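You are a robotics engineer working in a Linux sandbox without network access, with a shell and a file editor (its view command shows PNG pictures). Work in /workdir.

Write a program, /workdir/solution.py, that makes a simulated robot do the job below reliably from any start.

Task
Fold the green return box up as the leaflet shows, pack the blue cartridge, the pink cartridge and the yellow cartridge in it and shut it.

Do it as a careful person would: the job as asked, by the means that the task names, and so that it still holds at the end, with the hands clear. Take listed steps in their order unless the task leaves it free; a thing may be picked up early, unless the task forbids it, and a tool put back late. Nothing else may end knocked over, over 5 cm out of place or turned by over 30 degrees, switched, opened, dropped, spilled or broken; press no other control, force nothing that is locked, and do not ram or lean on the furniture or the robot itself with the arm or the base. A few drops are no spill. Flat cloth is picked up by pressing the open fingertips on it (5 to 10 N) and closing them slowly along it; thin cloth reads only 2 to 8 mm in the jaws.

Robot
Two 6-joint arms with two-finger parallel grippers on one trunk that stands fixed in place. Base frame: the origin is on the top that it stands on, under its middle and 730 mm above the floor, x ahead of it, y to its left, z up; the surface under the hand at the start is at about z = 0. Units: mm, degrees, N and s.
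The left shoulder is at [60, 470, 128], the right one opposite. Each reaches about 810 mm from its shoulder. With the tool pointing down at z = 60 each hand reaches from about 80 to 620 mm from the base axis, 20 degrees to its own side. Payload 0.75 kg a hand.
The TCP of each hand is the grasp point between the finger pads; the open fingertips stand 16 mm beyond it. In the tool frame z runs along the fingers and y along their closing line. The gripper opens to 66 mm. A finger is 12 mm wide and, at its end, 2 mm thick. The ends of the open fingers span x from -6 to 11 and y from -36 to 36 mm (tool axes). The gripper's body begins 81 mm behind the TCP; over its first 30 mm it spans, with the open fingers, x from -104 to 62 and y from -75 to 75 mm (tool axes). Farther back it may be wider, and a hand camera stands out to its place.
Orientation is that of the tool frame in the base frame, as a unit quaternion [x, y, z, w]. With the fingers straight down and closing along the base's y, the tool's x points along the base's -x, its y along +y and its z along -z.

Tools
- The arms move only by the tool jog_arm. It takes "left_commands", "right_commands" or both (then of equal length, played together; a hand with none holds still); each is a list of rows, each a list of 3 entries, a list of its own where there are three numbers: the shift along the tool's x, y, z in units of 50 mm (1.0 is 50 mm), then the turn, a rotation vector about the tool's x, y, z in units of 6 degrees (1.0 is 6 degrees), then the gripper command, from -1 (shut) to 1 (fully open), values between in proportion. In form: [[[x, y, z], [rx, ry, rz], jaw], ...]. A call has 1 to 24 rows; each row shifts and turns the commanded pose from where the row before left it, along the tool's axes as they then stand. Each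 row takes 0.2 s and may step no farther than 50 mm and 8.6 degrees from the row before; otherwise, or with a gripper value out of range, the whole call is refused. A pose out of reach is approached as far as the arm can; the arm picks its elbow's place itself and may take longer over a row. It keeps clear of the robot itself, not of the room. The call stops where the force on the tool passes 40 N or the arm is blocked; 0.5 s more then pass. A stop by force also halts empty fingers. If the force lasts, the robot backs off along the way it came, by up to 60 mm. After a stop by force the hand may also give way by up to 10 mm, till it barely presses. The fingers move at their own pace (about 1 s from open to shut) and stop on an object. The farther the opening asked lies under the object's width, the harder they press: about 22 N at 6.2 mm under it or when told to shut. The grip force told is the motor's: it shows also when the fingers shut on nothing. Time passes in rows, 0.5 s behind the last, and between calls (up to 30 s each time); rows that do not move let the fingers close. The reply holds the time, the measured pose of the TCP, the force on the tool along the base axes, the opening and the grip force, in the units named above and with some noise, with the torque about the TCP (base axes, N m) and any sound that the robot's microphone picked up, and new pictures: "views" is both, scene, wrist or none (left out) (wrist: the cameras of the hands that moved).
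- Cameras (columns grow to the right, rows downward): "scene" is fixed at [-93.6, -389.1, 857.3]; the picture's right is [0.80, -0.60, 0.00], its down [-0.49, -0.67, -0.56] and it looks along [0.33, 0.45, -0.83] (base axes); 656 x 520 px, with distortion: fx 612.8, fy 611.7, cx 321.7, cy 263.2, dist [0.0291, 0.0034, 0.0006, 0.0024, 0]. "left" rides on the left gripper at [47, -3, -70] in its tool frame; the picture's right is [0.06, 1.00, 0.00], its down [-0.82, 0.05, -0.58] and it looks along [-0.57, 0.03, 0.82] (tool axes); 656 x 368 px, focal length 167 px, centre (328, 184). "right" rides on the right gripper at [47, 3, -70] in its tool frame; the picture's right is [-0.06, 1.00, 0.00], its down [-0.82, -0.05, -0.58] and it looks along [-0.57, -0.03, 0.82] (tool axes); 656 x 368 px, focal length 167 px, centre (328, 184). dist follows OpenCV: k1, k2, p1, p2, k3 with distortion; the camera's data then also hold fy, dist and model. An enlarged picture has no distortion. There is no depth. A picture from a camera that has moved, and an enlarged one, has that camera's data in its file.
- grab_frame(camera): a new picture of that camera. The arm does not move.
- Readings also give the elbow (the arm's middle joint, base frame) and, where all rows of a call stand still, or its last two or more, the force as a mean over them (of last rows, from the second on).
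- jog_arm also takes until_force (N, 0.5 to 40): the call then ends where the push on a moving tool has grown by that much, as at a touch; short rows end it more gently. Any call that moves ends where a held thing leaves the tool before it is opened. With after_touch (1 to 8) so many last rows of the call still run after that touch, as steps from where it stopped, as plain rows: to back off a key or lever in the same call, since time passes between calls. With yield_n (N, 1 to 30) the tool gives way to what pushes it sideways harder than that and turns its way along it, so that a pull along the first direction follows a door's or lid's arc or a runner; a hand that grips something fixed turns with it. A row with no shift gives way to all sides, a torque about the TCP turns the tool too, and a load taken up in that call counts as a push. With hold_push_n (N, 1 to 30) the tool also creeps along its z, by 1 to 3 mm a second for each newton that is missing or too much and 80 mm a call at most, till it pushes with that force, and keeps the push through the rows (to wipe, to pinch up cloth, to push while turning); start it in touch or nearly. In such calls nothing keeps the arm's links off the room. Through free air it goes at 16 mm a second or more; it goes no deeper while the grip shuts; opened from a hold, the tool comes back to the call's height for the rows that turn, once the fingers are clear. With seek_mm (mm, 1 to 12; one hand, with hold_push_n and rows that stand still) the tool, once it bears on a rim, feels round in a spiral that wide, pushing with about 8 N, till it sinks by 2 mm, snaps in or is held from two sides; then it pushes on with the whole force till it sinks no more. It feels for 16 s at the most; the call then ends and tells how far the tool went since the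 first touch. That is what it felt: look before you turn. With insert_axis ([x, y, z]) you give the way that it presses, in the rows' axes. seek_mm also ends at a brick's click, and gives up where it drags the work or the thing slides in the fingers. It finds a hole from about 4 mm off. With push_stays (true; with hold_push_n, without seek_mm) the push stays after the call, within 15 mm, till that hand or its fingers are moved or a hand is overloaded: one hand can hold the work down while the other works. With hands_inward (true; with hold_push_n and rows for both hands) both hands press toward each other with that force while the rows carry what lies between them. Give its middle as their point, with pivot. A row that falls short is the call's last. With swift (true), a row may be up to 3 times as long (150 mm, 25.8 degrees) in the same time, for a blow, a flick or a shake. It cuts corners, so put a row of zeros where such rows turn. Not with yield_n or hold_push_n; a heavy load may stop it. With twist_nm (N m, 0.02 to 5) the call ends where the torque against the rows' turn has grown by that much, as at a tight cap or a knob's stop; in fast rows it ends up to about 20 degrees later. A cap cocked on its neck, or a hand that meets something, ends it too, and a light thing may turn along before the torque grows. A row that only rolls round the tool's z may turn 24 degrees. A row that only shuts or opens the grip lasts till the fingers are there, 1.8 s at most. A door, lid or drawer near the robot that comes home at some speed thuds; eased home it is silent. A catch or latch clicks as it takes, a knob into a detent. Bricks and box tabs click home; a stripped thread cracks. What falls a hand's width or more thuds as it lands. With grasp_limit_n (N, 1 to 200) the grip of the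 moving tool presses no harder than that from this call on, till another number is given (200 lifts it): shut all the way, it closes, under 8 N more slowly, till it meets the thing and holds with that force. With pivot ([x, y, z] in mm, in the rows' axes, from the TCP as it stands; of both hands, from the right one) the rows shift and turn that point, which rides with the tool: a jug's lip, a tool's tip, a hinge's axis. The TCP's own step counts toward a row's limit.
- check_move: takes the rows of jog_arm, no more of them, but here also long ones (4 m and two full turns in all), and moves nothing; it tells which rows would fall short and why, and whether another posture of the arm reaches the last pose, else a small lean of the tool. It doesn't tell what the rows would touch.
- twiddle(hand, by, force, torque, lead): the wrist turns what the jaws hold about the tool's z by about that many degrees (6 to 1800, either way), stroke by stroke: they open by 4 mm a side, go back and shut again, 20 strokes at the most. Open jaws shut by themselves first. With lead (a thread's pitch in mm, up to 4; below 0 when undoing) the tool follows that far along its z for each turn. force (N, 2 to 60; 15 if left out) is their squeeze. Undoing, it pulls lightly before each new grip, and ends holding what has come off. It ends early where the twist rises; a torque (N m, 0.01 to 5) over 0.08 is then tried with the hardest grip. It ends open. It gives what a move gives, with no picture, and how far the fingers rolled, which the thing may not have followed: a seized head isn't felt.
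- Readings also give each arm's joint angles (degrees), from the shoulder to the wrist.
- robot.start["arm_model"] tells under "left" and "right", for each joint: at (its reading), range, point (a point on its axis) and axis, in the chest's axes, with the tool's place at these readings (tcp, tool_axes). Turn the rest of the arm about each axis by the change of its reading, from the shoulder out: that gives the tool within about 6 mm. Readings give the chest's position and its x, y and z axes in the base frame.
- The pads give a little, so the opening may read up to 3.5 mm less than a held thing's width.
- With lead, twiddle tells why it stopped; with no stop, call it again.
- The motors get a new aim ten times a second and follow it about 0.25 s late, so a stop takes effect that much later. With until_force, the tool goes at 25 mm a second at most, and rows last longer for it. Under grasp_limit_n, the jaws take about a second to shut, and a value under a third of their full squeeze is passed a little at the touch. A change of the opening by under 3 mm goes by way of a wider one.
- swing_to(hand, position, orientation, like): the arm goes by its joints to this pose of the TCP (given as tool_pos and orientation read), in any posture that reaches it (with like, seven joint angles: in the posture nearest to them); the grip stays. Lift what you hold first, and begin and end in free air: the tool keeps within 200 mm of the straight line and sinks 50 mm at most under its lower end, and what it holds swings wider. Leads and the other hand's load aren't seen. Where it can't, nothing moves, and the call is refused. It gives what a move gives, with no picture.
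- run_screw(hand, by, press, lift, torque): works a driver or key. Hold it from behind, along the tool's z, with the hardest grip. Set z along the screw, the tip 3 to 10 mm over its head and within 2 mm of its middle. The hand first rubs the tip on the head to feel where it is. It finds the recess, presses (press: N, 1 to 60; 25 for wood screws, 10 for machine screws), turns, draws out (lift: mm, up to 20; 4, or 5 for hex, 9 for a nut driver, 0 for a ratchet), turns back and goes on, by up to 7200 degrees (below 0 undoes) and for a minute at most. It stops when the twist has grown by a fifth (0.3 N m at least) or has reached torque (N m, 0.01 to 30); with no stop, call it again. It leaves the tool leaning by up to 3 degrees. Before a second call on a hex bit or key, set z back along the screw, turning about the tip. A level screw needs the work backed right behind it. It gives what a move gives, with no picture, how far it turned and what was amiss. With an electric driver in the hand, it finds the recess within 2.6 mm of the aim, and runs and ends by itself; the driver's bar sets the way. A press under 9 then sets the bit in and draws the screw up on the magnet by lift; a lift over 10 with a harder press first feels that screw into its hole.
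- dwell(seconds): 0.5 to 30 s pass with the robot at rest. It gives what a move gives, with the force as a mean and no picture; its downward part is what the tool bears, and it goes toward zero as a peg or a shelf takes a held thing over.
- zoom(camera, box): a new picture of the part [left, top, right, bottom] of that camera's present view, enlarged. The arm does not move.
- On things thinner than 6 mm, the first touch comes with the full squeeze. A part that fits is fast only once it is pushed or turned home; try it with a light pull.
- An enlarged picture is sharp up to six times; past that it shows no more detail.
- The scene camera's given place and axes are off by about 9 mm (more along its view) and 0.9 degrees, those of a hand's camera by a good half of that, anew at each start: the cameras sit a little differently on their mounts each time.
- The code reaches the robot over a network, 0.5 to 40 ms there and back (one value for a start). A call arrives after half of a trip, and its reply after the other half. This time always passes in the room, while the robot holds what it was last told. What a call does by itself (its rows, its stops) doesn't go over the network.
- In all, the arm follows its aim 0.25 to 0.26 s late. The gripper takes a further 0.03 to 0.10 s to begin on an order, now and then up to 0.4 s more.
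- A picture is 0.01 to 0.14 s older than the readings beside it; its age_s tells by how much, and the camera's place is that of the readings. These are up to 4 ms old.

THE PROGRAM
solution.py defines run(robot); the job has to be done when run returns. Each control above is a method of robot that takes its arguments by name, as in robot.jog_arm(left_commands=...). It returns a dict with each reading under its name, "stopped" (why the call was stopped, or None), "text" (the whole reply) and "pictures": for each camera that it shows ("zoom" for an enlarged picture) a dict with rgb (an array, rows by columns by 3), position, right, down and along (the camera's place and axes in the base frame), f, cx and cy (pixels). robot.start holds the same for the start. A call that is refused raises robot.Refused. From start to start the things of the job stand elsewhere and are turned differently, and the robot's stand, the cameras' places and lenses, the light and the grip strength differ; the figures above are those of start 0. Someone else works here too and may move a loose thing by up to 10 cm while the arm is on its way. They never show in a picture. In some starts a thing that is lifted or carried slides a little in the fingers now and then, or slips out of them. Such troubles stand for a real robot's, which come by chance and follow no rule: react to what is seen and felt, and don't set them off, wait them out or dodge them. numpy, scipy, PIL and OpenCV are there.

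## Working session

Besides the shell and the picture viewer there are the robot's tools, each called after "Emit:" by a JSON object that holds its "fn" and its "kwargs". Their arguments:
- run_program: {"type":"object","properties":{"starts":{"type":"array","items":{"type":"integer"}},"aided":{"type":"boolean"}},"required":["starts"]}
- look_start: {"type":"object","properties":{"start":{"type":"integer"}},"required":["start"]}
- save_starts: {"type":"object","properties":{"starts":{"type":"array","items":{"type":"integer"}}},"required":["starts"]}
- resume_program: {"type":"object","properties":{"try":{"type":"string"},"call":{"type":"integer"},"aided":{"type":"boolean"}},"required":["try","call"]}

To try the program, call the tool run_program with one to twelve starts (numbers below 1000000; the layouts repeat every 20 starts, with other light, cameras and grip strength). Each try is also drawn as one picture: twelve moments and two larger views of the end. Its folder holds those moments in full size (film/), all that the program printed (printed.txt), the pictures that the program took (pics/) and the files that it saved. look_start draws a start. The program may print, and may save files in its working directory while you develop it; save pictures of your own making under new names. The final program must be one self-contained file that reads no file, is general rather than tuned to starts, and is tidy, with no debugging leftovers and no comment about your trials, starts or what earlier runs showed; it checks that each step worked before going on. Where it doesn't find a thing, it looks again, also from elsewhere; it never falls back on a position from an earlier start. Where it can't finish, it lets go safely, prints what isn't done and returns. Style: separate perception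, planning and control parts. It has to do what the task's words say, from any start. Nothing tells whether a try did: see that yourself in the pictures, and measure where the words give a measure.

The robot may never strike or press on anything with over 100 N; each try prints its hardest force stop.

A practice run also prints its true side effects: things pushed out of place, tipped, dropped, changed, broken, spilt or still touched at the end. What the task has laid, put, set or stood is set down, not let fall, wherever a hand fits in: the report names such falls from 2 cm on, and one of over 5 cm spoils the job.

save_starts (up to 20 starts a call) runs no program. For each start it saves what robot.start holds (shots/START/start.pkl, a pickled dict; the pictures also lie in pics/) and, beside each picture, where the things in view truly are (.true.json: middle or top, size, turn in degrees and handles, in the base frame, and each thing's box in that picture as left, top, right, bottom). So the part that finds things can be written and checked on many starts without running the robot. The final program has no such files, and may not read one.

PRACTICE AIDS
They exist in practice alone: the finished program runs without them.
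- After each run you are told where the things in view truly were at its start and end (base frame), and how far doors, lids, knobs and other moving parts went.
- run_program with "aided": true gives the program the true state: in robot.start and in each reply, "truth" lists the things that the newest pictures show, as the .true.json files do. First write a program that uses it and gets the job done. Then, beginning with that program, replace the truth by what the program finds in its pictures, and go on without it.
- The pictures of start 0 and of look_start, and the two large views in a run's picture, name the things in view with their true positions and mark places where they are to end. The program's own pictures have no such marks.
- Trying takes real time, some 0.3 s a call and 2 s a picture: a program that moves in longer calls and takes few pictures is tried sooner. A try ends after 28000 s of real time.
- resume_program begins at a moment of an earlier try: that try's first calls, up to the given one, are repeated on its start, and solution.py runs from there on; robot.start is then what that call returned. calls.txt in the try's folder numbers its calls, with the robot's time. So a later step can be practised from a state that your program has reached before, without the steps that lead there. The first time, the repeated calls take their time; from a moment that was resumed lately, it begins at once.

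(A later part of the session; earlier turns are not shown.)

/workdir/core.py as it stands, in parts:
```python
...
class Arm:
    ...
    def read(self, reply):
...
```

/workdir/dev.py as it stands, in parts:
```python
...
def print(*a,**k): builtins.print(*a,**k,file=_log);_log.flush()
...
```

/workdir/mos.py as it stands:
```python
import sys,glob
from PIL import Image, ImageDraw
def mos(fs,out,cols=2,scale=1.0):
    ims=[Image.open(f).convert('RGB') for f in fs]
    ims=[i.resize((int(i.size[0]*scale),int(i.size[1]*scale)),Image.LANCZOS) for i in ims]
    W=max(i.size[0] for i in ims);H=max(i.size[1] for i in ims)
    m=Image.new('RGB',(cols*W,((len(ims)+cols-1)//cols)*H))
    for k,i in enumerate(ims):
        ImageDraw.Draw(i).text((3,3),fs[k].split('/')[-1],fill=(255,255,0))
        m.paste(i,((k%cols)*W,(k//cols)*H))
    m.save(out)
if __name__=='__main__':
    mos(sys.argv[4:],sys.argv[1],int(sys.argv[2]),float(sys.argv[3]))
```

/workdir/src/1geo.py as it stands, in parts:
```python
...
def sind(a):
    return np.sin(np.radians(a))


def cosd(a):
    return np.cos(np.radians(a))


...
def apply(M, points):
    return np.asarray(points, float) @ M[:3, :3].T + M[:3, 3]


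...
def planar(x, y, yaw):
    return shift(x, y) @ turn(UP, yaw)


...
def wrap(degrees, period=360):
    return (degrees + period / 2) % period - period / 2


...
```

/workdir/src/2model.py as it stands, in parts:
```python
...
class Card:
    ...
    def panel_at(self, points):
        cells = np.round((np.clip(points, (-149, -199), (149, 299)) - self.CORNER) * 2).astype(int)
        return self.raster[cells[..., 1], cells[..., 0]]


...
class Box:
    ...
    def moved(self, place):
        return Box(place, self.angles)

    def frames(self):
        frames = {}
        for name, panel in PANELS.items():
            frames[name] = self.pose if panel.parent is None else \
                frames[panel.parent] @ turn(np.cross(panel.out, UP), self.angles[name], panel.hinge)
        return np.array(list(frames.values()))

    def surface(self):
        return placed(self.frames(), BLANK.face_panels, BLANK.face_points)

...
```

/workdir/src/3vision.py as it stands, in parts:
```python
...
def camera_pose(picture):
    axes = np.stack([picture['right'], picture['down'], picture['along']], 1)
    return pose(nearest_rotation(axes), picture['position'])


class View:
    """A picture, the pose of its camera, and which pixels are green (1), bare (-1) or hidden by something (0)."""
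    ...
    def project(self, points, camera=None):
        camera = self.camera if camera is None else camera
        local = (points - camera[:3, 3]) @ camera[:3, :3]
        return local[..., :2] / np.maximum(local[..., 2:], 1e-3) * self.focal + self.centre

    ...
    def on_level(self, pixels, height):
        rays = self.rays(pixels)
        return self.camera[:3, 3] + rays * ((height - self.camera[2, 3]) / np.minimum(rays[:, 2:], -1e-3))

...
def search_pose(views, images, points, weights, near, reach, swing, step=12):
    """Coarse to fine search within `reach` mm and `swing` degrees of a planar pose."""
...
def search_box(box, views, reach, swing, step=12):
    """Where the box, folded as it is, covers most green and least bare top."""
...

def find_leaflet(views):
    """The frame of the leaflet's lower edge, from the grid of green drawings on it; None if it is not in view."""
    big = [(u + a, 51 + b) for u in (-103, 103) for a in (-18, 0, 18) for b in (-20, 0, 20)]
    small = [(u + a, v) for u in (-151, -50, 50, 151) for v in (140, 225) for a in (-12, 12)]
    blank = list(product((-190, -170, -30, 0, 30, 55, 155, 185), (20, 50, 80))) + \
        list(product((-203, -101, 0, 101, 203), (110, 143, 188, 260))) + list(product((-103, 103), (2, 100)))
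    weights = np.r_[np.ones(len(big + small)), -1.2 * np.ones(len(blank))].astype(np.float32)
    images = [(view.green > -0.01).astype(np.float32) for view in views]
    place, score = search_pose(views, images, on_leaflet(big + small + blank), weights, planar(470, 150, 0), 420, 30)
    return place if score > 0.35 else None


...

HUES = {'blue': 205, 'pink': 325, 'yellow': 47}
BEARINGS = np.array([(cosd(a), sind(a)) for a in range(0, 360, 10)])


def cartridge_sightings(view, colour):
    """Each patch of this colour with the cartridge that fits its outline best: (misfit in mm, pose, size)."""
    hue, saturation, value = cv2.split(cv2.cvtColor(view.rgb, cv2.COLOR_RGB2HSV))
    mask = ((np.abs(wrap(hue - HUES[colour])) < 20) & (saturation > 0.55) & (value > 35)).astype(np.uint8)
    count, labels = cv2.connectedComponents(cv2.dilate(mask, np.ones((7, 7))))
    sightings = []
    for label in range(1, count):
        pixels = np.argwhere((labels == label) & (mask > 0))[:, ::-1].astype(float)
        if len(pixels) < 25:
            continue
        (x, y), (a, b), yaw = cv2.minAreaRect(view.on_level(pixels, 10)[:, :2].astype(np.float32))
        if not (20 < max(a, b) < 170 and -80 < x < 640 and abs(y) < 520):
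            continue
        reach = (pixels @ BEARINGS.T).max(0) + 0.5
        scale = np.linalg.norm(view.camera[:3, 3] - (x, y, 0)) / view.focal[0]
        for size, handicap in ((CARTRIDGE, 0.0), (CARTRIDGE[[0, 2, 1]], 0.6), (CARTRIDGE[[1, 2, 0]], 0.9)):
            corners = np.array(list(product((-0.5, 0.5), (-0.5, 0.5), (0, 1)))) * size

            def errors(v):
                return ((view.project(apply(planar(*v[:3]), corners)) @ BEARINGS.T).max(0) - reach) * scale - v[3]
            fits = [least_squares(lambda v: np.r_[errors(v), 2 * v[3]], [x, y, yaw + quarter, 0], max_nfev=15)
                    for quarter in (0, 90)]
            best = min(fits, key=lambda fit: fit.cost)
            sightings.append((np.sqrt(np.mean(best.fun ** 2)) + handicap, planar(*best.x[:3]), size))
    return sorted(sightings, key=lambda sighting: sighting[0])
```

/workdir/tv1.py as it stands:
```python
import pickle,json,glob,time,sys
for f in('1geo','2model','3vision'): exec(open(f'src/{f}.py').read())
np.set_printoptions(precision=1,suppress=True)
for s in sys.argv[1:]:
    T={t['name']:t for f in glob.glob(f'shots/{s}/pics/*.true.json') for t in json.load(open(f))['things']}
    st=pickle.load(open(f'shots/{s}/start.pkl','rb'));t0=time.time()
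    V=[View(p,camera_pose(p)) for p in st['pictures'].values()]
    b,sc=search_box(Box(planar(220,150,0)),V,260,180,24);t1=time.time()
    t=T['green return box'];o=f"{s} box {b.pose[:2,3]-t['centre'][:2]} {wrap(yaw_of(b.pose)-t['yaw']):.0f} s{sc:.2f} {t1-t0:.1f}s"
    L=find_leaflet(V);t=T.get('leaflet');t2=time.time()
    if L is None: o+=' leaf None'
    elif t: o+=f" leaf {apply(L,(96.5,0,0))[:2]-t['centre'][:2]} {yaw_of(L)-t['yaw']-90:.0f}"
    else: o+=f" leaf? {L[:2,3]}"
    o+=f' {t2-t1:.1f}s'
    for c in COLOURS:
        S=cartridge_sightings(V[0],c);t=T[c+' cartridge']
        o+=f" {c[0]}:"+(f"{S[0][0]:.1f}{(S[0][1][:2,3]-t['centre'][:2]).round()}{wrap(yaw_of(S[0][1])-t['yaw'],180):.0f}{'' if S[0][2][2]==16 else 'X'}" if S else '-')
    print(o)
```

```bash
cd /workdir && for f in f1 f2 f3 f4 f5 f6 f7; do echo "#### $f"; cat $f.py; done; cat mk last lg
```

```text
#### f1
def tips(c,h):
    a=c[h];return apply(inverse(c.B)@a.actual,[(2.5,-a.width/2,16),(2.5,a.width/2,16)])
def pick(c,h,mk):
    """flip with the more central j6"""
    best=None
    for f in(1,-1):
        q=c[h].chain.posture(mk(f))
        if q is not None and(best is None or abs(q[5])<best[0]): best=(abs(q[5]),f)
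    return best[1]
def pry(c,*a):
    for i in range(3):
        if pry1(c,*a): return
    raise Trouble('pry')
def pry1(c,h,P,d,w,angle,name,F=25,sq=6,wait=3):
    a=c[h];P=np.array(P,float);d=np.array(d,float);O=min(66,w+7);a.opening=O
    M=lambda p,t,op,f:c.bt(p,-UP*cosd(t)+d*sind(t),f*d,(2.5,-f*op/2,16))
    f=pick(c,h,lambda f:M(P,0,O,f));T=lambda:tips(c,h)[::f]
    p=P+d*(w+3.5-O)
    c.swing(**{h:M(p+UP*70,0,O,f)})
    c.move(**{h:M(p+UP*20,-6,O,f)},free=True,step=12);c.move(**{h:M(p+UP*12,-6,O,f)},step=3,free=True);c.settle(h)
    c.move(**{h:M(p+UP*7.5,-6,O,f)},step=2,rows=3,push={h:[0,0,-7]});zo=T()[1,2];o=f'pry {name} f{f} {T().ravel()}'
    c.move(**{h:M(p+UP*(zo+2.8),0,O,f)},rows=4,push={h:[0,0,-F]});zi=T()[0,2];t=0
    for k in range(4):
        gap=T()[1,2]-zo-0.3
        if abs(gap)<0.25: break
        t-=np.degrees(gap/O)*.9;c.move(**{h:M(p+UP*zi,t,O,f)},rows=2)
    o+=f' k{k} {T().ravel()}'
    c.grip(h,w-sq);o+=f' w{a.width} F{c.reply[h+"_grasp_force"]}'
    p=apply(inverse(c.B)@a.goal,(2.5,-f*a.width/2,16));wd=a.width
    c.move(**{h:[M(p,t,wd,f) for t in np.linspace(t,angle,14)]});o+=f' -> {ang(c.reply,name)} w{a.width} F{c.reply[h+"_grasp_force"]} {T()[0]}'
    ok=c.reply[h+'_grasp_force']>2
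    if wait: c.take(c.robot.dwell(seconds=wait))
    c.grip(h,min(66,O+4));c.move(**{h:shift(z=3)@a.goal},push={h:[0,0,0]},rows=2);c.move(**{h:M(p+UP*50,10,wd,f)});print(o,'rest',ang(c.reply,name));c.see();return ok
def hold(c,x,y=-35,op=66,F=20):
    H=lambda z:c.bt([x,y,z],lean(0,35),[-1,0,0],(11,0,16))
    c['right'].opening=op
    c.swing(right=H(100));c.move(right=H(20),step=12,free=True);c.move(right=H(7),step=3,free=True)
    c.press('right',[0,0,-F])
def sweep(c,h,P,d,w,t0,t1,name,hold=0,tl=10):
    a=c[h];P=np.array(P,float)+UP*1.5;d=np.array(d,float);a.opening=66
    s=min(13,w*sind(t0)-2)
    def M(t,f,out=0,up=0):
        r=d*cosd(t)+UP*sind(t);n=-d*sind(t)+UP*cosd(t)
        z=-UP*cosd(tl)-d*sind(tl)
        if t<90-tl: return c.bt(P+r*(w-2)-n*1.5+d*out+UP*up,z,f*d,(2.5,f*34,16-s))
        return c.bt(P+r*(w-2-s)-n*2+d*out+UP*up,z,f*d,(2.5,f*33,16))
    f=pick(c,h,lambda f:M(t0,f))
    c.move(**{h:[shift(z=max(0,85-a.goal[2,3]))@a.goal,M(t0,f,9,75),M(t0,f,9,10)]},free=True);c.move(**{h:M(t0,f,9)},step=4,free=True);c.settle(h)
    ts=np.linspace(t0,t1,int((t1-t0)/6)+2)
    c.move(**{h:[M(t0,f,4)]+[M(t,f) for t in ts]});o=truth_line(c.reply)
    while hold>0: c.take(c.robot.dwell(seconds=min(hold,30)));hold-=30;o+='.'
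    c.move(**{h:[M(t,f) for t in np.linspace(t1,t1*.5,8)[1:]]+[M(t1*.5,f,8,0),M(t1*.5,f,8,40)]})
    print('sweep',t1,hold,o,'rest',ang(c.reply,name))
#### f2
def holdh(c,h,x,y,op=50,F=20,tl=35):
    g=1 if h=='right' else -1
    H=lambda z:c.bt([x,y,z],lean(0,g*tl),[-g,0,0],(11,0,16))
    c[h].opening=op
    c.swing(**{h:H(110)});c.move(**{h:H(20)},step=12,free=True);c.move(**{h:H(7)},step=3,free=True)
    c.press(h,[0,0,-F])
def rise(c,h,z=110):
    a=c[h];c.move(**{h:shift(z=4)@a.goal},push={h:[0,0,0]},rows=2);c.move(**{h:shift(z=max(0,z-apply(a.goal,TIP)[2]))@a.goal},free=True)
def park(c,h):
    rise(c,h);g=1 if h=='right' else -1
    c.swing(**{h:tool([220,-g*260,200],lean(0,g*20),[-g,0,0])})
SN={1:'right',-1:'left'};EN={1:'back',-1:'front'}
def ear(c,h,s,e,phi=145,wait=6):
    a=c[h];name=f'{SN[s]} {EN[e]} ear';th=min(ang(c.reply,SN[s]+' side') or 88,88);p0=ang(c.reply,name) or (84 if phi==158 else -15)
    U=np.array([s*cosd(th),0,sind(th)]);N=np.array([-s*sind(th),0,cosd(th)]);H=np.array([s*81.5,e*58.3,1.5])
    def M(p,u=44):
        D=np.array([0,e,0])*cosd(p)+N*sind(p);return c.bt(H+U*u+D*40,-U,np.cross(-U,D))
    a.opening=34;c.swing(**{h:M(p0,100)});c.move(**{h:M(p0)},step=10,free=True);c.settle(h)
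    c.grip(h,0,grasp_limit_n=8);o=f'{name} w{a.width}'
    c.move(**{h:[M(p) for p in np.linspace(p0,phi,24)[1:]]},angle=8);o+=truth_line(c.reply)
    c.take(c.robot.dwell(seconds=wait))
    c.move(**{h:[M(p) for p in np.linspace(phi,92,9)[1:]]},angle=8);c.grip(h,22,grasp_limit_n=200);c.move(**{h:M(92,100)})
    print(o,'rest',ang(c.reply,name))
#### f3
def pin(c,h,x,y,tl=30,F=20,d405=1):
    """shut fingers, rail along y"""
    g=1 if h=='right' else -1
    H=lambda z:c.bt([x,y,z],lean(0,g*tl),[0,d405,0])
    c[h].opening=0
    c.swing(**{h:H(120)});c.move(**{h:H(20)},step=12,free=True);c.move(**{h:H(7)},step=3,free=True)
    c.press(h,[0,0,-F])
#### f4
A_=np.array([0,-61.5,1.5])
e_=lambda b:np.array([0,-cosd(b),sind(b)]);n_=lambda b:np.array([0,sind(b),cosd(b)])
def chain(al,ga,r):
    wt=min(12,ga/4);return A_+58.2*e_(al)+6.6*e_(al+wt)+r*e_(al+ga)-1.5*n_(al+ga)
def crease(c,h):
    a=c[h];g0=ang(c.reply,'inner wall');s=12;a.opening=66
    def M(al,ga,f,out=0,up=0):
        d=np.array([0,-out,up]);b=al+ga;z=lean(0,np.interp(b,[80,130],[5,22]))
        if b<82: return c.bt(chain(al,ga,55)+d,z,[0,f,0],(2.5,-f*34,16-s))
        return c.bt(chain(al,ga,55-s)+d,z,[0,f,0],(2.5,-f*np.interp(b,[100,170],[33,33.6]),16))
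    f=pick(c,h,lambda f:M(0,g0,f))
    c.swing(**{h:M(0,g0,f,10,90)});c.move(**{h:M(0,g0,f,10,10)},free=True);c.move(**{h:M(0,g0,f,10)},step=4,free=True);c.settle(h)
    c.move(**{h:M(0,g0,f,3)},step=3);g=(0,g0)
    for g1,w in[((2,45),0),((6,72),0),((48,80),4),((22,98),0),((12,130),0),((10,172),8)]:
        c.move(**{h:[M(*x,f) for x in np.linspace(g,g1,7)[1:]]});g=g1;print(g1,a.miss,truth_line(c.reply))
        if w: c.take(c.robot.dwell(seconds=w))
    c.move(**{h:[M(*x,f) for x in np.linspace(g,(16,90),10)[1:]]+[M(16,90,f,12,0)]});c.see()
def lift(c,h):
    a=c[h];a.opening=66;t=15;f=1 if (inverse(c.B)@a.goal)[1,1]>0 else -1
    a0=ang(c.reply,'front wall');s0=min(13,65*sind(a0)-1)
    def N(al,out=0,up=0):
        d=np.array([0,-out,up]);s=np.interp(al,[30,70],[s0,14])
        if al<72: return c.bt(A_+e_(al)*65+d,lean(0,t),[0,f,0],(2.5,-f*(33+s*.07),16-s))
        return c.bt(A_+e_(al)*52+d,lean(0,t),[0,f,0],(2.5,-f*33,16))
    c.move(**{h:[N(a0,12,45),N(a0,12,8)]},free=True);c.move(**{h:N(a0,10)},step=4,free=True);c.settle(h);g=a0
    for g1 in(30,45,60,75,90):
        c.move(**{h:[N(x) for x in np.linspace(g,g1,5)]},step=4);g=g1;print(g1,a.miss,truth_line(c.reply))
    c.see(upd=False)
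def cup(c,h,rows):
    a=c[h];f=1 if (inverse(c.B)@a.goal)[1,1]>0 else -1
    M=lambda r,t,op:c.bt(A_+e_(90)*r-n_(90)*1,lean(0,t),[0,f,0],(2.5,-f*max(op,9.6)/2,16))
    for r,t,op in rows:
        a.opening=op;c.move(**{h:M(r,t,op)},step=5,rows=3);print(r,t,a.width,c.reply[h+'_grasp_force'],a.miss,truth_line(c.reply))
#### f5
def brake(c,h,b1=112,a1=8,R=58.5,wait=8):
    a=c[h];g0=ang(c.reply,'inner wall');b0=45;op=40;a.opening=op
    def M(p,b,op,f): return c.bt(p,-e_(b),f*n_(b),(2.5,-f*op/2,16))
    E=lambda al,ga:A_+58.2*e_(al)+6.6*e_(al+ga/4)+57.2*e_(al+ga)-1.5*n_(al+ga)
    p0=E(0,g0)-e_(b0)*10-n_(b0)*4
    f=pick(c,h,lambda f:M(p0,b0,op,f));Y=np.array([0,1,0])
    c.swing(**{h:M(p0-Y*25+UP*70,b0,op,f)});c.move(**{h:M(p0-Y*25+UP*8,b0,op,f)},free=True);c.move(**{h:M(p0-Y*18,b0,op,f)},step=4,free=True);c.settle(h)
    c.move(**{h:[M(p0,b0,op,f)]+[M(E(al,g0+12)-e_(b0)*12,b0,op,f) for al in np.linspace(0,24,5)]},step=6);print('up',a.miss,truth_line(c.reply))
    W=lambda al:A_+e_(al)*R-n_(al)*1.5
    c.move(**{h:M(W(27),b0,op,f)},step=6);print('in',a.miss,truth_line(c.reply))
    a.opening=0;c.move(**{h:M(W(27),b0,3,f)},rows=5);c.grip(h,0);print('shut',a.width,a.miss,truth_line(c.reply))
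    P=lambda al,b:c.bt(A_+e_(al)*R,-e_(b),f*n_(b))
    g=(27,b0)
    for g1 in[(18,60),(12,80),(a1,100),(a1,b1)]:
        c.move(**{h:[P(*x) for x in np.linspace(g,g1,5)[1:]]});g=g1;print(g1,a.width,a.miss,truth_line(c.reply))
    c.take(c.robot.dwell(seconds=wait));c.see(upd=False)
    c.move(**{h:[P(*x) for x in np.linspace(g,(15,90),5)[1:]]});c.grip(h,24);c.move(**{h:c.bt(A_+e_(15)*R+UP*80,DOWN,f*n_(90))});c.see()
def lift(c,h,t=38):
    a=c[h];a.opening=66;f=1 if (inverse(c.B)@a.goal)[1,1]>0 else -1
    a0=ang(c.reply,'front wall')
    def N(al,out=0,up=0):
        d=np.array([0,-out,up]);s=np.interp(al,[15,45],[9,12])
        if al<50: return c.bt(A_+e_(al)*60-n_(al)*1.5+d,lean(0,t),[0,f,0],(2.5,-f*(33+s*.07),16-s))
        return c.bt(A_+e_(al)*48-n_(al)*1.5+d,lean(0,t),[0,f,0],(2.5,-f*33,16))
    c.move(**{h:[N(a0,16,100),N(a0,16,8)]},free=True);c.move(**{h:N(a0,14)},step=4,free=True);c.settle(h);g=a0
    for g1 in(30,45,60,75,90):
        c.move(**{h:[N(x) for x in np.linspace(g,g1,5)]},step=4);g=g1;print(g1,a.miss,truth_line(c.reply))
    c.see(upd=False)
def cup(c,h,rows,rad=45):
    a=c[h];f=1 if (inverse(c.B)@a.goal)[1,1]>0 else -1
    for de,r in rows:
        Po=np.array([0,-63,r]);Pi=np.array([0,-55+rad*sind(de)+1.5*cosd(de)*-1*(de>90),61+rad*cosd(de)+1.5*sind(de)]);d=Pi-Po;op=min(66,np.linalg.norm(d))
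        a.opening=op;c.move(**{h:c.bt(Po,np.cross([-1,0,0],d),f*d,(2.5,-f*op/2,16))},step=4,rows=3);print(de,r,round(op),a.width,c.reply[h+'_grasp_force'],a.miss,truth_line(c.reply))
def cup0(c,h):
    a=c[h];f=1 if (inverse(c.B)@a.goal)[1,1]>0 else -1
    M=lambda p,t,op:c.bt(np.array(p,float),lean(0,t),[0,f,0],(2.5,-f*op/2,16))
    O=lambda al,r:A_+e_(al)*r-n_(al)*1.5
    a.opening=44
    c.move(**{h:[M([0,-175,110],30,44),M([0,-175,30],56,44)]},free=True);c.move(**{h:M([0,-160,14],56,44)},step=4,free=True);c.settle(h)
    for p,t,op in[([0,-135,14],56,44),([0,-112,17],56,44),(O(40,50),56,44),(O(60,48),46,48),(O(75,46),36,52),(O(92,44),22,55)]:
        a.opening=op;c.move(**{h:M(p,t,op)},step=4,angle=3);print(p,a.width,a.miss,truth_line(c.reply))
    c.see(upd=False)
#### f6
def fold(c,h,P,d,w,t0,t1,name,hold=8,tl=15,op=30):
    a=c[h];P=np.array(P,float)+UP*1.5;d=np.array(d,float);a.opening=op
    s=min(13,w*sind(t0)-2);z=-UP*cosd(tl)-d*sind(tl)
    def M(t,f,out=0,up=0):
        r=d*cosd(t)+UP*sind(t);n=-d*sind(t)+UP*cosd(t)
        if t<90-tl: return c.bt(P+r*(w-2)-n*1.5+d*out+UP*up,z,f*d,(2.5,f*(op/2+1),16-s))
        return c.bt(P+r*(w-2-s)-n*2+d*out+UP*up,z,f*d,(2.5,f*op/2,16))
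    f=pick(c,h,lambda f:M(t0,f))
    c.move(**{h:shift(z=max(0,85-a.goal[2,3]))@a.goal});u=9+s*sind(tl);c.swing(**{h:M(t0,f,u,75)});c.move(**{h:M(t0,f,u,10)},free=True);c.move(**{h:M(t0,f,u)},step=4,free=True);c.settle(h)
    ts=np.linspace(t0,t1,int((t1-t0)/6)+2);tr=a.trim.copy()
    c.move(**{h:[M(t0,f,4)]+[M(t,f) for t in ts]});o=f'{ang(c.reply,name)} {a.miss}';c.settle(h);o+=f' {ang(c.reply,name)} {a.miss}'
    c.take(c.robot.dwell(seconds=hold));o+=truth_line(c.reply);a.trim=tr
    c.move(**{h:[M(t,f) for t in np.linspace(t1,t1*.5,8)[1:]]+[M(t1*.5,f,8,0),M(t1*.5,f,8,40)]})
    print('fold',name,t1,o,'rest',ang(c.reply,name))
def carry(c,h,dy):
    a=c[h];a.opening=30;M=lambda z:c.bt(np.array([0,-58,z]),DOWN,[0,1,0])
    f=pick(c,h,lambda f:c.bt(np.array([0,-58,60]),DOWN,[0,f,0]));M=lambda z:c.bt(np.array([0,-58,z]),DOWN,[0,f,0])
    c.swing(**{h:M(110)});c.move(**{h:M(35)},step=8,free=True);c.settle(h);c.grip(h,0);c.move(**{h:shift(y=dy)@a.goal},step=12);c.settle(h);c.grip(h,30);rise(c,h);c.see()
#### f7
u_=lambda b:np.array([0,cosd(b),sind(b)]);m_=lambda b:np.array([0,sind(b),-cosd(b)])
def lidp(be,la,v): return np.array([0,61.5,1.5])+58.2*u_(be)+v*u_(be+la)
def horn(c,h,y=-51,F=15):
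    a=c[h];a.opening=0;f=pick(c,h,lambda f:c.bt([0,y,61],lean(0,55),[0,f,0]));H=lambda z:c.bt([0,y,z],lean(0,55),[0,f,0])
    c.swing(**{h:H(120)});c.move(**{h:H(75)},step=12,free=True);c.move(**{h:H(66)},step=3,free=True);c.settle(h);c.press(h,[0,0,-F]);c.sh('horn',h)
def lidup(c,h,be=25):
    a=c[h];g=ang(c.reply,'lid flap') or 69;a.opening=26
    def M(b,f,r=32):
        return c.bt(lidp(b,b*.15,112.9)+u_(min(114,b*.9+g))*r,-u_(min(114,b*.9+g)),f*m_(min(114,b*.9+g)))
    f=pick(c,h,lambda f:M(0,f));c.swing(**{h:M(0,f,90)});c.move(**{h:M(0,f)},step=8,free=True);c.settle(h);c.grip(h,0,grasp_limit_n=12)
    for b in np.linspace(0,be,5)[1:]: c.move(**{h:M(b,f)},step=6);print(b,a.width,a.miss)
    c.take(c.robot.dwell(seconds=4));c.see(upd=False)
    c.move(**{h:[M(b,f) for b in np.linspace(be,be*.6,4)[1:]]});c.grip(h,26,grasp_limit_n=200);c.move(**{h:M(be*.6,f,90)});c.take(c.see('left',False)|{k:v for k,v in c.reply.items() if k!='truth'})
def lidpush(c,h,rows,first=False,v=100):
    a=c[h];a.opening=0
    def M(be,la,f,out=0,up=0):
        b=be+la;d=np.array([0,out,up]);t=np.interp(b,[120,180],[48,30])
        if b<62: return c.bt(lidp(be,la,112.9)+m_(b)*1.5+d,lean(0,-t),[0,f,0],(2.5,f*7,1))
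        return c.bt(lidp(be,la,v)+m_(b)*2+d,lean(0,-t),[0,f,0])
    if first:
        g=(ang(c.reply,'back wall') or 18),(ang(c.reply,'lid') or -3);c.f=f=pick(c,h,lambda f:M(*g,f));c.swing(**{h:M(*g,f,36,60)});print(a.miss,np.degrees(a.q));c.move(**{h:M(*g,f,34,-4)},step=8);print(a.miss,np.degrees(a.q));c.g=g
    for g in rows:
        c.move(**{h:[M(*x,c.f) for x in np.linspace(c.g,g,6)]},step=8);c.g=g;print(g,a.miss,truth_line(c.reply))
def tuck(c,ty=-46):
    a=c['right'];f=1 if (inverse(c.B)@a.goal)[1,1]>0 else -1;g=ang(c.reply,'lid flap') or 94
    def C(la,ph=None,out=0):
        P=lidp(90,la,112.9);b=90+la+ph if ph else 270-np.degrees(np.arcsin((P[1]-ty)/49))
        return c.bt(P+u_(b)*37+m_(b)*(1.5+out),lean(0,55),[0,f,0]),b-90-la
    Lp=lambda la:c.bt(lidp(90,la,100)+m_(90+la)*2,lean(0,-np.interp(90+la,[120,180],[48,30])),[0,c.f,0])
    l0=c.g[1];c.move(right=shift(z=2)@a.goal,push={'right':[0,0,0]},rows=2);c.move(right=[a.goal@shift(z=-45),C(l0,g,30)[0],C(l0,g,8)[0]]);c.see(upd=False)
    c.move(right=[C(l0,p)[0] for p in np.linspace(g,C(l0)[1],5)],step=5);print(a.miss,truth_line(c.reply))
    for l1 in(52,60,68):
        ls=np.linspace(l0,l1,4)[1:];c.move(right=[C(l)[0] for l in ls],left=[Lp(l) for l in ls],step=5);l0=l1;print(l1,a.miss,c['left'].miss,truth_line(c.reply))
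    c.see(upd=False);c.move(right=a.goal@shift(z=-40));c.g=(90,68)
def tuck2(c,g,ty=-46,v=75):
    a=c['right'];z=lean(0,45);f=1 if (inverse(c.B)@a.goal)[1,1]>0 else -1
    def C(la,ph=None,out=0,low=10):
        P=lidp(90,la,112.9);b=90+la+ph if ph else 270-np.degrees(np.arcsin((P[1]-ty)/49))
        T=P+u_(b)*49;return c.bt(np.array([0,T[1]-2-out+0.35*(T[2]-max(62.5,T[2]-low))*(T[2]>62.5)-max(0,la-69)*.4,max(62.5,T[2]-low)]),z,[0,f,0]),b-90-la
    Lp=lambda la:c.bt(lidp(90,la,v)+m_(90+la)*2,lean(0,-np.interp(90+la,[120,180],[48,30])),[0,c.f,0])
    l0=c.g[1];c.move(right=shift(z=2)@a.goal,push={'right':[0,0,0]},rows=2);c.move(right=[a.goal@shift(z=-45),C(l0,g,25,16)[0],C(l0,g,8,16)[0]]);c.see()
    c.move(right=[C(l0,p,0,w)[0] for p,w in zip(np.linspace(g,C(l0)[1],5),np.linspace(16,10,5))],step=6);print(a.miss,truth_line(c.reply))
    for l1 in(60,69,77):
        ls=np.linspace(l0,l1,3)[1:];c.move(right=[C(l)[0] for l in ls],left=[Lp(l) for l in ls],step=6,push={'left':[0,0,-4]});l0=l1;print(l1,a.miss,c['left'].miss,truth_line(c.reply))
    c.move(right=[shift(*c.bv([0,-25,8]))@a.goal,shift(*c.bv([0,-60,30]))@a.goal]);c.g=(90,77);c.see(upd=False)
#!/bin/bash
cd /workdir; cat core.py dev.py "$@" > solution.py; python -c "import ast;ast.parse(open('solution.py').read())"
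#!/bin/bash
ls -d /workdir/runs/* | tail -${1:-1} | head -1
#!/bin/bash
cat $(/workdir/last $1)/log.txt | sed 's/ [A-Z]*=-\?0\b//g; s/\.0\b//g; s/  */ /g; s/\[ /[/g; s/ tilt0//g; s/ \(FW\|IW\|WT\|[LR]FE\|[LR]S\)=90//g' | sed ':a;N;$!ba;s/\n box/ | box/g' | cut -c1-300
```

```bash
cd /workdir && cat > t8.py <<'E'
import pickle,json,glob,cv2,numpy as np
rows=[]
for s in range(20):
    st=pickle.load(open(f'shots/{s}/start.pkl','rb'));im=st['pictures']['scene']['rgb']
    T=json.load(open(glob.glob(f'shots/{s}/pics/*scene*.true.json')[0]))['things'];r=[]
    for c in('blue','pink','yellow'):
        t=next((t for t in T if t['name']==c+' cartridge'),None)
        if t is None: r.append(np.zeros((120,120,3),np.uint8));continue
        b=[v for k,v in t.items() if 'box' in k][0];x,y=(b[0]+b[2])//2,(b[1]+b[3])//2
        p=cv2.copyMakeBorder(im,40,40,40,40,0)[int(y):int(y)+80,int(x):int(x)+80];r.append(cv2.resize(p,(120,120),interpolation=cv2.INTER_CUBIC))
    rows.append(np.hstack(r))
print(t)
cv2.imwrite('v/a.png',np.vstack([np.hstack(rows[i:i+4]) for i in range(0,20,4)])[...,::-1])
E
python t8.py; python mos.py v/b.png 2 1 shots/3/pics/*scene.png shots/5/pics/*scene.png shots/6/pics/*scene.png shots/16/pics/*scene.png
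```

```text
{'name': 'yellow cartridge', 'centre': [443.0, -140.0, 8.0], 'size': [66.0, 39.0, 16.0], 'yaw': 19.0, 'tilt': 0, 'foot_top_z': [0.0, 16.0], 'box': [478, 237, 519, 284]}
```

View /workdir/v/a.png

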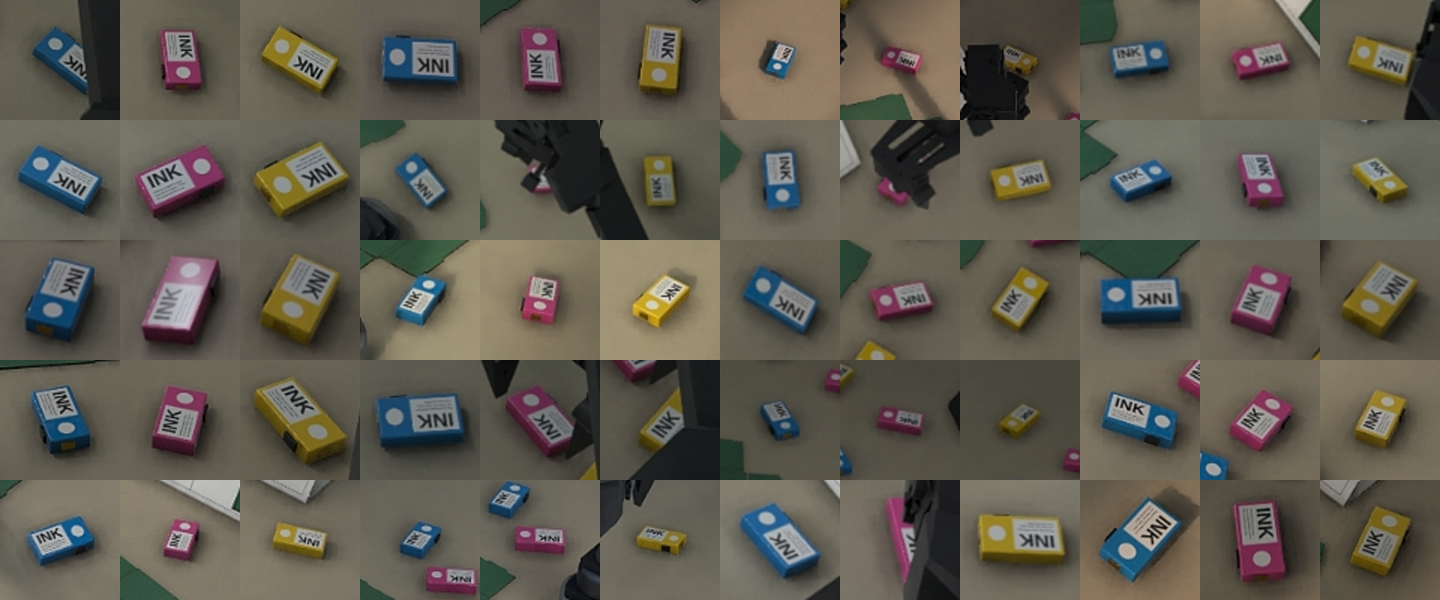

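View /workdir/v/b.png

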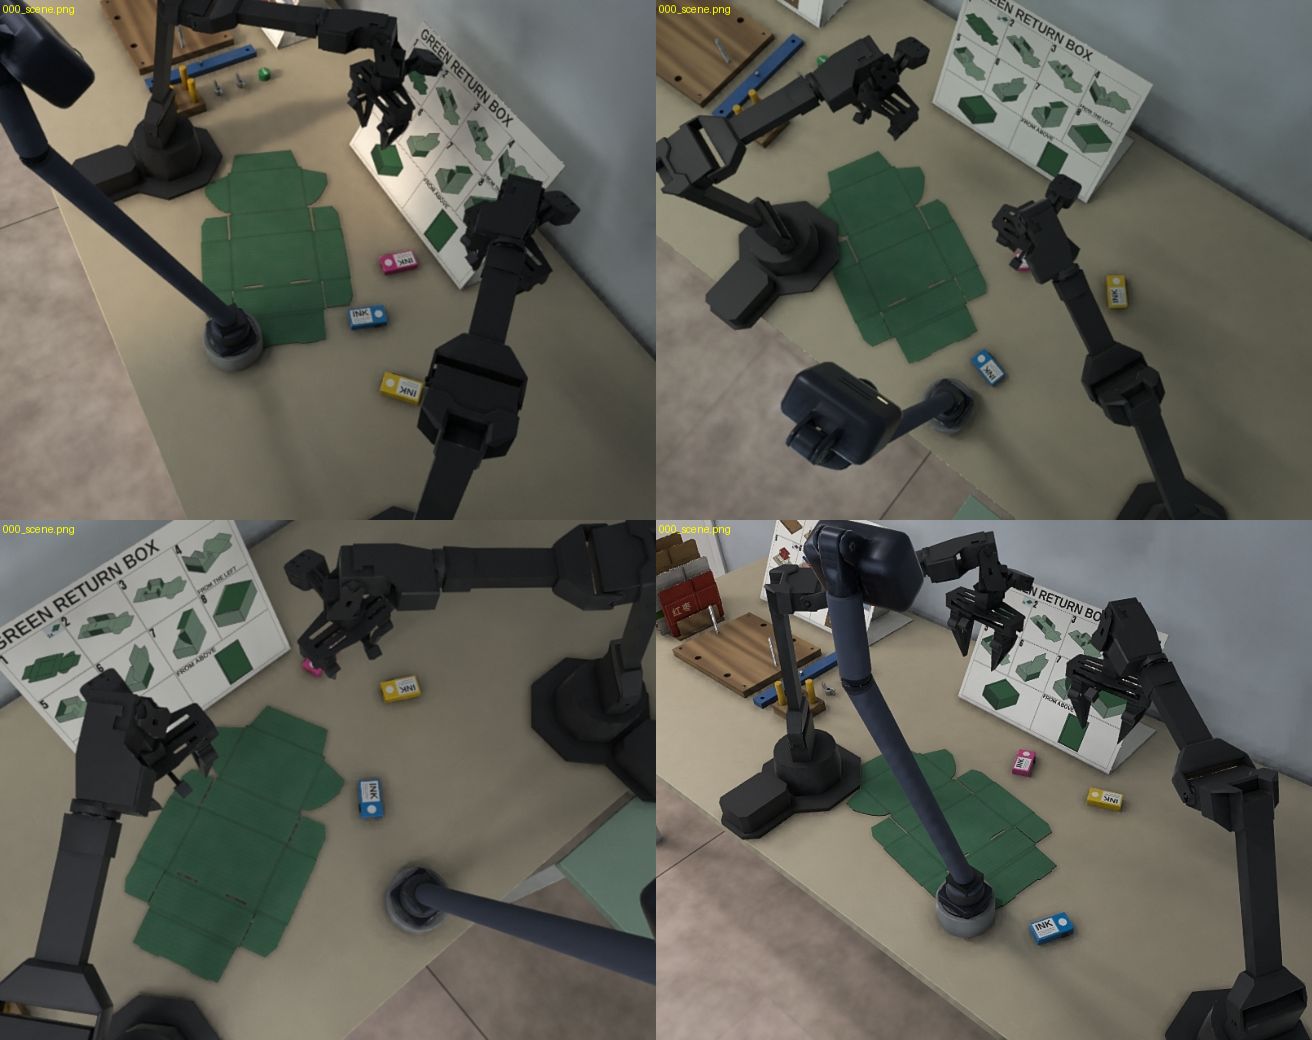

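```bash
cd /workdir && python - <<'E'
import re
s=open('src/3vision.py').read()
i=s.index("HUES = ")
s=s[:i]+'''HUES = {'blue': 205, 'pink': 325, 'yellow': 47}
BEARINGS = np.array([(cosd(a), sind(a)) for a in range(0, 360, 10)])
Sighting = namedtuple('Sighting', 'misfit pose size')


def coloured_patches(view, colour):
    """The pixels of each patch of this colour, together with the white label that it frames."""
    hue, saturation, value = cv2.split(cv2.cvtColor(view.rgb, cv2.COLOR_RGB2HSV))
    bare = view.kind < -0.9
    plain, bright = (np.median(image[bare]) if bare.any() else 0 for image in (saturation, value))
    least = max(0.55, (plain + 0.85) / 2) if colour == 'yellow' else 0.25
    painted = (np.abs(wrap(hue - HUES[colour])) < 22) & (saturation > least) & (value > 0.4 * bright)
    count, labels = cv2.connectedComponents(cv2.dilate(painted.astype(np.uint8), np.ones((5, 5))))
    patches = [painted & (labels == label) for label in range(1, count)]
    return [np.argwhere(patch)[:, ::-1].astype(float) for patch in patches if (saturation[patch] > 0.45).sum() > 25]


def cartridge_sightings(view, colour):
    """Each patch of this colour with the cartridge that fits its outline best, the likeliest first."""
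    sightings = []
    for pixels in coloured_patches(view, colour):
        (x, y), (a, b), yaw = cv2.minAreaRect(view.on_level(pixels, 10)[:, :2].astype(np.float32))
        if not (20 < max(a, b) < 170 and -80 < x < 640 and abs(y) < 520):
            continue
        reach = (pixels @ BEARINGS.T).max(0) + 0.5
        scale = np.linalg.norm(view.camera[:3, 3] - (x, y, 0)) / view.focal[0]
        for size, handicap in ((CARTRIDGE, 0.0), (CARTRIDGE[[0, 2, 1]], 1.0), (CARTRIDGE[[1, 2, 0]], 1.5)):
            corners = np.array(list(product((-0.5, 0.5), (-0.5, 0.5), (0, 1)))) * size

            def errors(v):
                return ((view.project(apply(planar(*v[:3]), corners)) @ BEARINGS.T).max(0) - reach) * scale - v[3]
            fits = [least_squares(lambda v: np.r_[errors(v), 2 * v[3]], [x, y, yaw + quarter, 0], max_nfev=15)
                    for quarter in (0, 90)]
            best = min(fits, key=lambda fit: fit.cost)
            sightings.append(Sighting(np.sqrt(np.mean(best.fun ** 2)) + handicap, planar(*best.x[:3]), size))
    return sorted(sightings, key=lambda sighting: sighting.misfit)
'''
s=s.replace('''def find_leaflet(''','''def find_blank(views):
    """The flat blank, looked for on the whole top with either end toward the left; and how well it fits."""
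    flat = Box(np.eye(4))
    around = (BLANK.edge_points + 14 * BLANK.edge_normals)[::4]
    around = np.insert(around[BLANK.panel_at(around) < 0], 2, 0, axis=1)
    inside = flat.surface()[::3]
    points, weights = np.r_[inside, around], np.r_[np.ones(len(inside)), -np.ones(len(around))].astype(np.float32)
    images = [view.kind for view in views]
    place, score = max((search_pose(views, images, points, weights, planar(220, 150, yaw), 260, 48, 24)
                        for yaw in (0, 90, 180, 270)), key=lambda result: result[1])
    return flat.moved(place), score


def find_leaflet(''')
open('src/3vision.py','w').write(s)
t=open('tv1.py').read().replace("search_box(Box(planar(220,150,0)),V,260,180,24)","find_blank(V)");open('tv1.py','w').write(t)
E
python tv1.py $(seq 0 19)
```

```text
0 box [ 5. -3.] 0 s2.56 0.7s leaf [13.4 20.1] 1 0.6s b:4.8[-7. -7.]-10X p:1.0[ 8. -7.]1 y:1.3[ 4. -7.]-1
1 box [ 8. -9.] 2 s2.55 0.7s leaf [18.4 15.9] 0 0.6s b:1.3[  7. -20.]2 p:0.9[  9. -15.]1 y:4.6[  2. -38.]-49X
2 box [-60.  32.] -168 s1.62 0.7s leaf [ -6.3 -18.6] -8 0.5s b:2.3[-43.  22.]-2 p:2.0[-41.  19.]-5 y:4.5[-59.  16.]69
3 box [ 5. 13.] 0 s1.80 0.7s leaf [-1.6 -8.1] -3 0.6s b:1.6[-3.  5.]2 p:3.7[-7. -1.]-7 y:2.9[-7.  1.]-2
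4 box [8. 4.] 0 s2.90 0.8s leaf [ 2.5 -3. ] 2 0.6s b:0.9[-6.  9.]-0 p:1.3[-4. 13.]-0 y:4.6[-10.   7.]-6
5 box [5. 2.] 0 s2.77 0.7s leaf? [518. 246.] 0.6s b:1.2[-4. 12.]-1 p:- y:1.5[-5. 17.]-2
6 box [8. 1.] -0 s3.46 0.7s leaf? [500.  84.] 0.5s b:1.0[-9.  8.]-0 p:5.6[-23.  33.]85 y:4.6[-16.  20.]-11
7 box [ 5. -6.] 2 s1.97 0.6s leaf [10.5  3. ] 1 0.5s b:1.0[-3. -8.]3 p:1.5[ -6. -10.]1 y:3.1[-10. -14.]7
8 box [-2.  0.] 2 s2.75 0.6s leaf [12.8  4.5] 0 0.5s b:1.3[ 3. -1.]-2 p:1.1[-3.  0.]0 y:1.7[  4. -10.]-1
9 box [10. 11.] 0 s3.20 0.6s leaf [12.2  5. ] -3 0.5s b:0.9[7. 7.]1 p:3.7[ 4. -3.]-4 y:3.3[ 2. -1.]-7
10 box [ 14. -30.] -1 s1.84 0.6s leaf [4.5 1.5] 4 0.5s b:1.2[ 11. -33.]1 p:3.2[  9. -32.]-4 y:1.1[ 11. -29.]-0
11 box [-1. 12.] 0 s3.11 0.8s leaf [ 1.3 -2.1] -3 0.6s b:1.9[-0.  7.]-2 p:1.1[-2.  8.]-0 y:3.9[-7.  0.]-7
12 box [26. 21.] -2 s2.56 0.8s leaf [2.5 7. ] 1 0.6s b:1.5[20. 18.]-0 p:0.9[18. 15.]-1 y:3.5[13.  7.]3
13 box [ 9. 12.] 1 s3.06 0.7s leaf [10.4  4.1] 1 0.5s b:1.3[13. 10.]3 p:2.1[15. 19.]-4 y:9.1[36. 37.]17
14 box [ 25. -13.] 1 s2.00 0.7s leaf [  15.7 -802.4] 8 0.6s b:3.1[ 16. -10.]4 p:1.8[ 18. -10.]-4 y:2.9[-57. 835.]87X
15 box [15.  8.] -44 s0.97 0.7s leaf [ 3.9 -8.6] -2 0.5s b:1.2[-7.  6.]1 p:1.3[-10.   8.]1 y:1.1[-11.   7.]1
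16 box [ 6. -5.] -0 s2.66 0.7s leaf [ 8.5 -6. ] 1 0.6s b:1.2[ 5. -4.]3 p:1.3[ 1. -7.]-0 y:4.0[-5. -7.]-29
17 box [-2.  9.] -1 s2.19 0.8s leaf [-27.   14.1] 7 0.6s b:1.0[-18.  34.]1 p:1.5[-17.  32.]-2 y:3.3[-28.  34.]6
18 box [20. 18.] -2 s1.82 0.7s leaf [-5.5  0. ] -2 0.6s b:0.7[16. 16.]0 p:4.5[-2. 19.]-1X y:4.4[12. 11.]-5
19 box [16.  4.] -0 s3.87 0.7s leaf [7.5 6.5] -0 0.6s b:1.0[11.  7.]-1 p:0.9[12.  7.]0 y:1.1[11. 11.]0
```

```bash
cd /workdir && cat > t8.py <<'E'
import pickle,json,glob,time,sys
for f in('1geo','2model','3vision'): exec(open(f'src/{f}.py').read())
out=[]
for s in (2,15):
    st=pickle.load(open(f'shots/{s}/start.pkl','rb'));v=View(st['pictures']['scene'],camera_pose(st['pictures']['scene']))
    out.append(np.hstack([v.rgb,np.repeat((v.kind[...,None]+1)*127,3,2)]))
cv2.imwrite('v/a.png',np.vstack(out)[...,::-1].astype(np.uint8))
E
python t8.py
```

```text
(no output)
```

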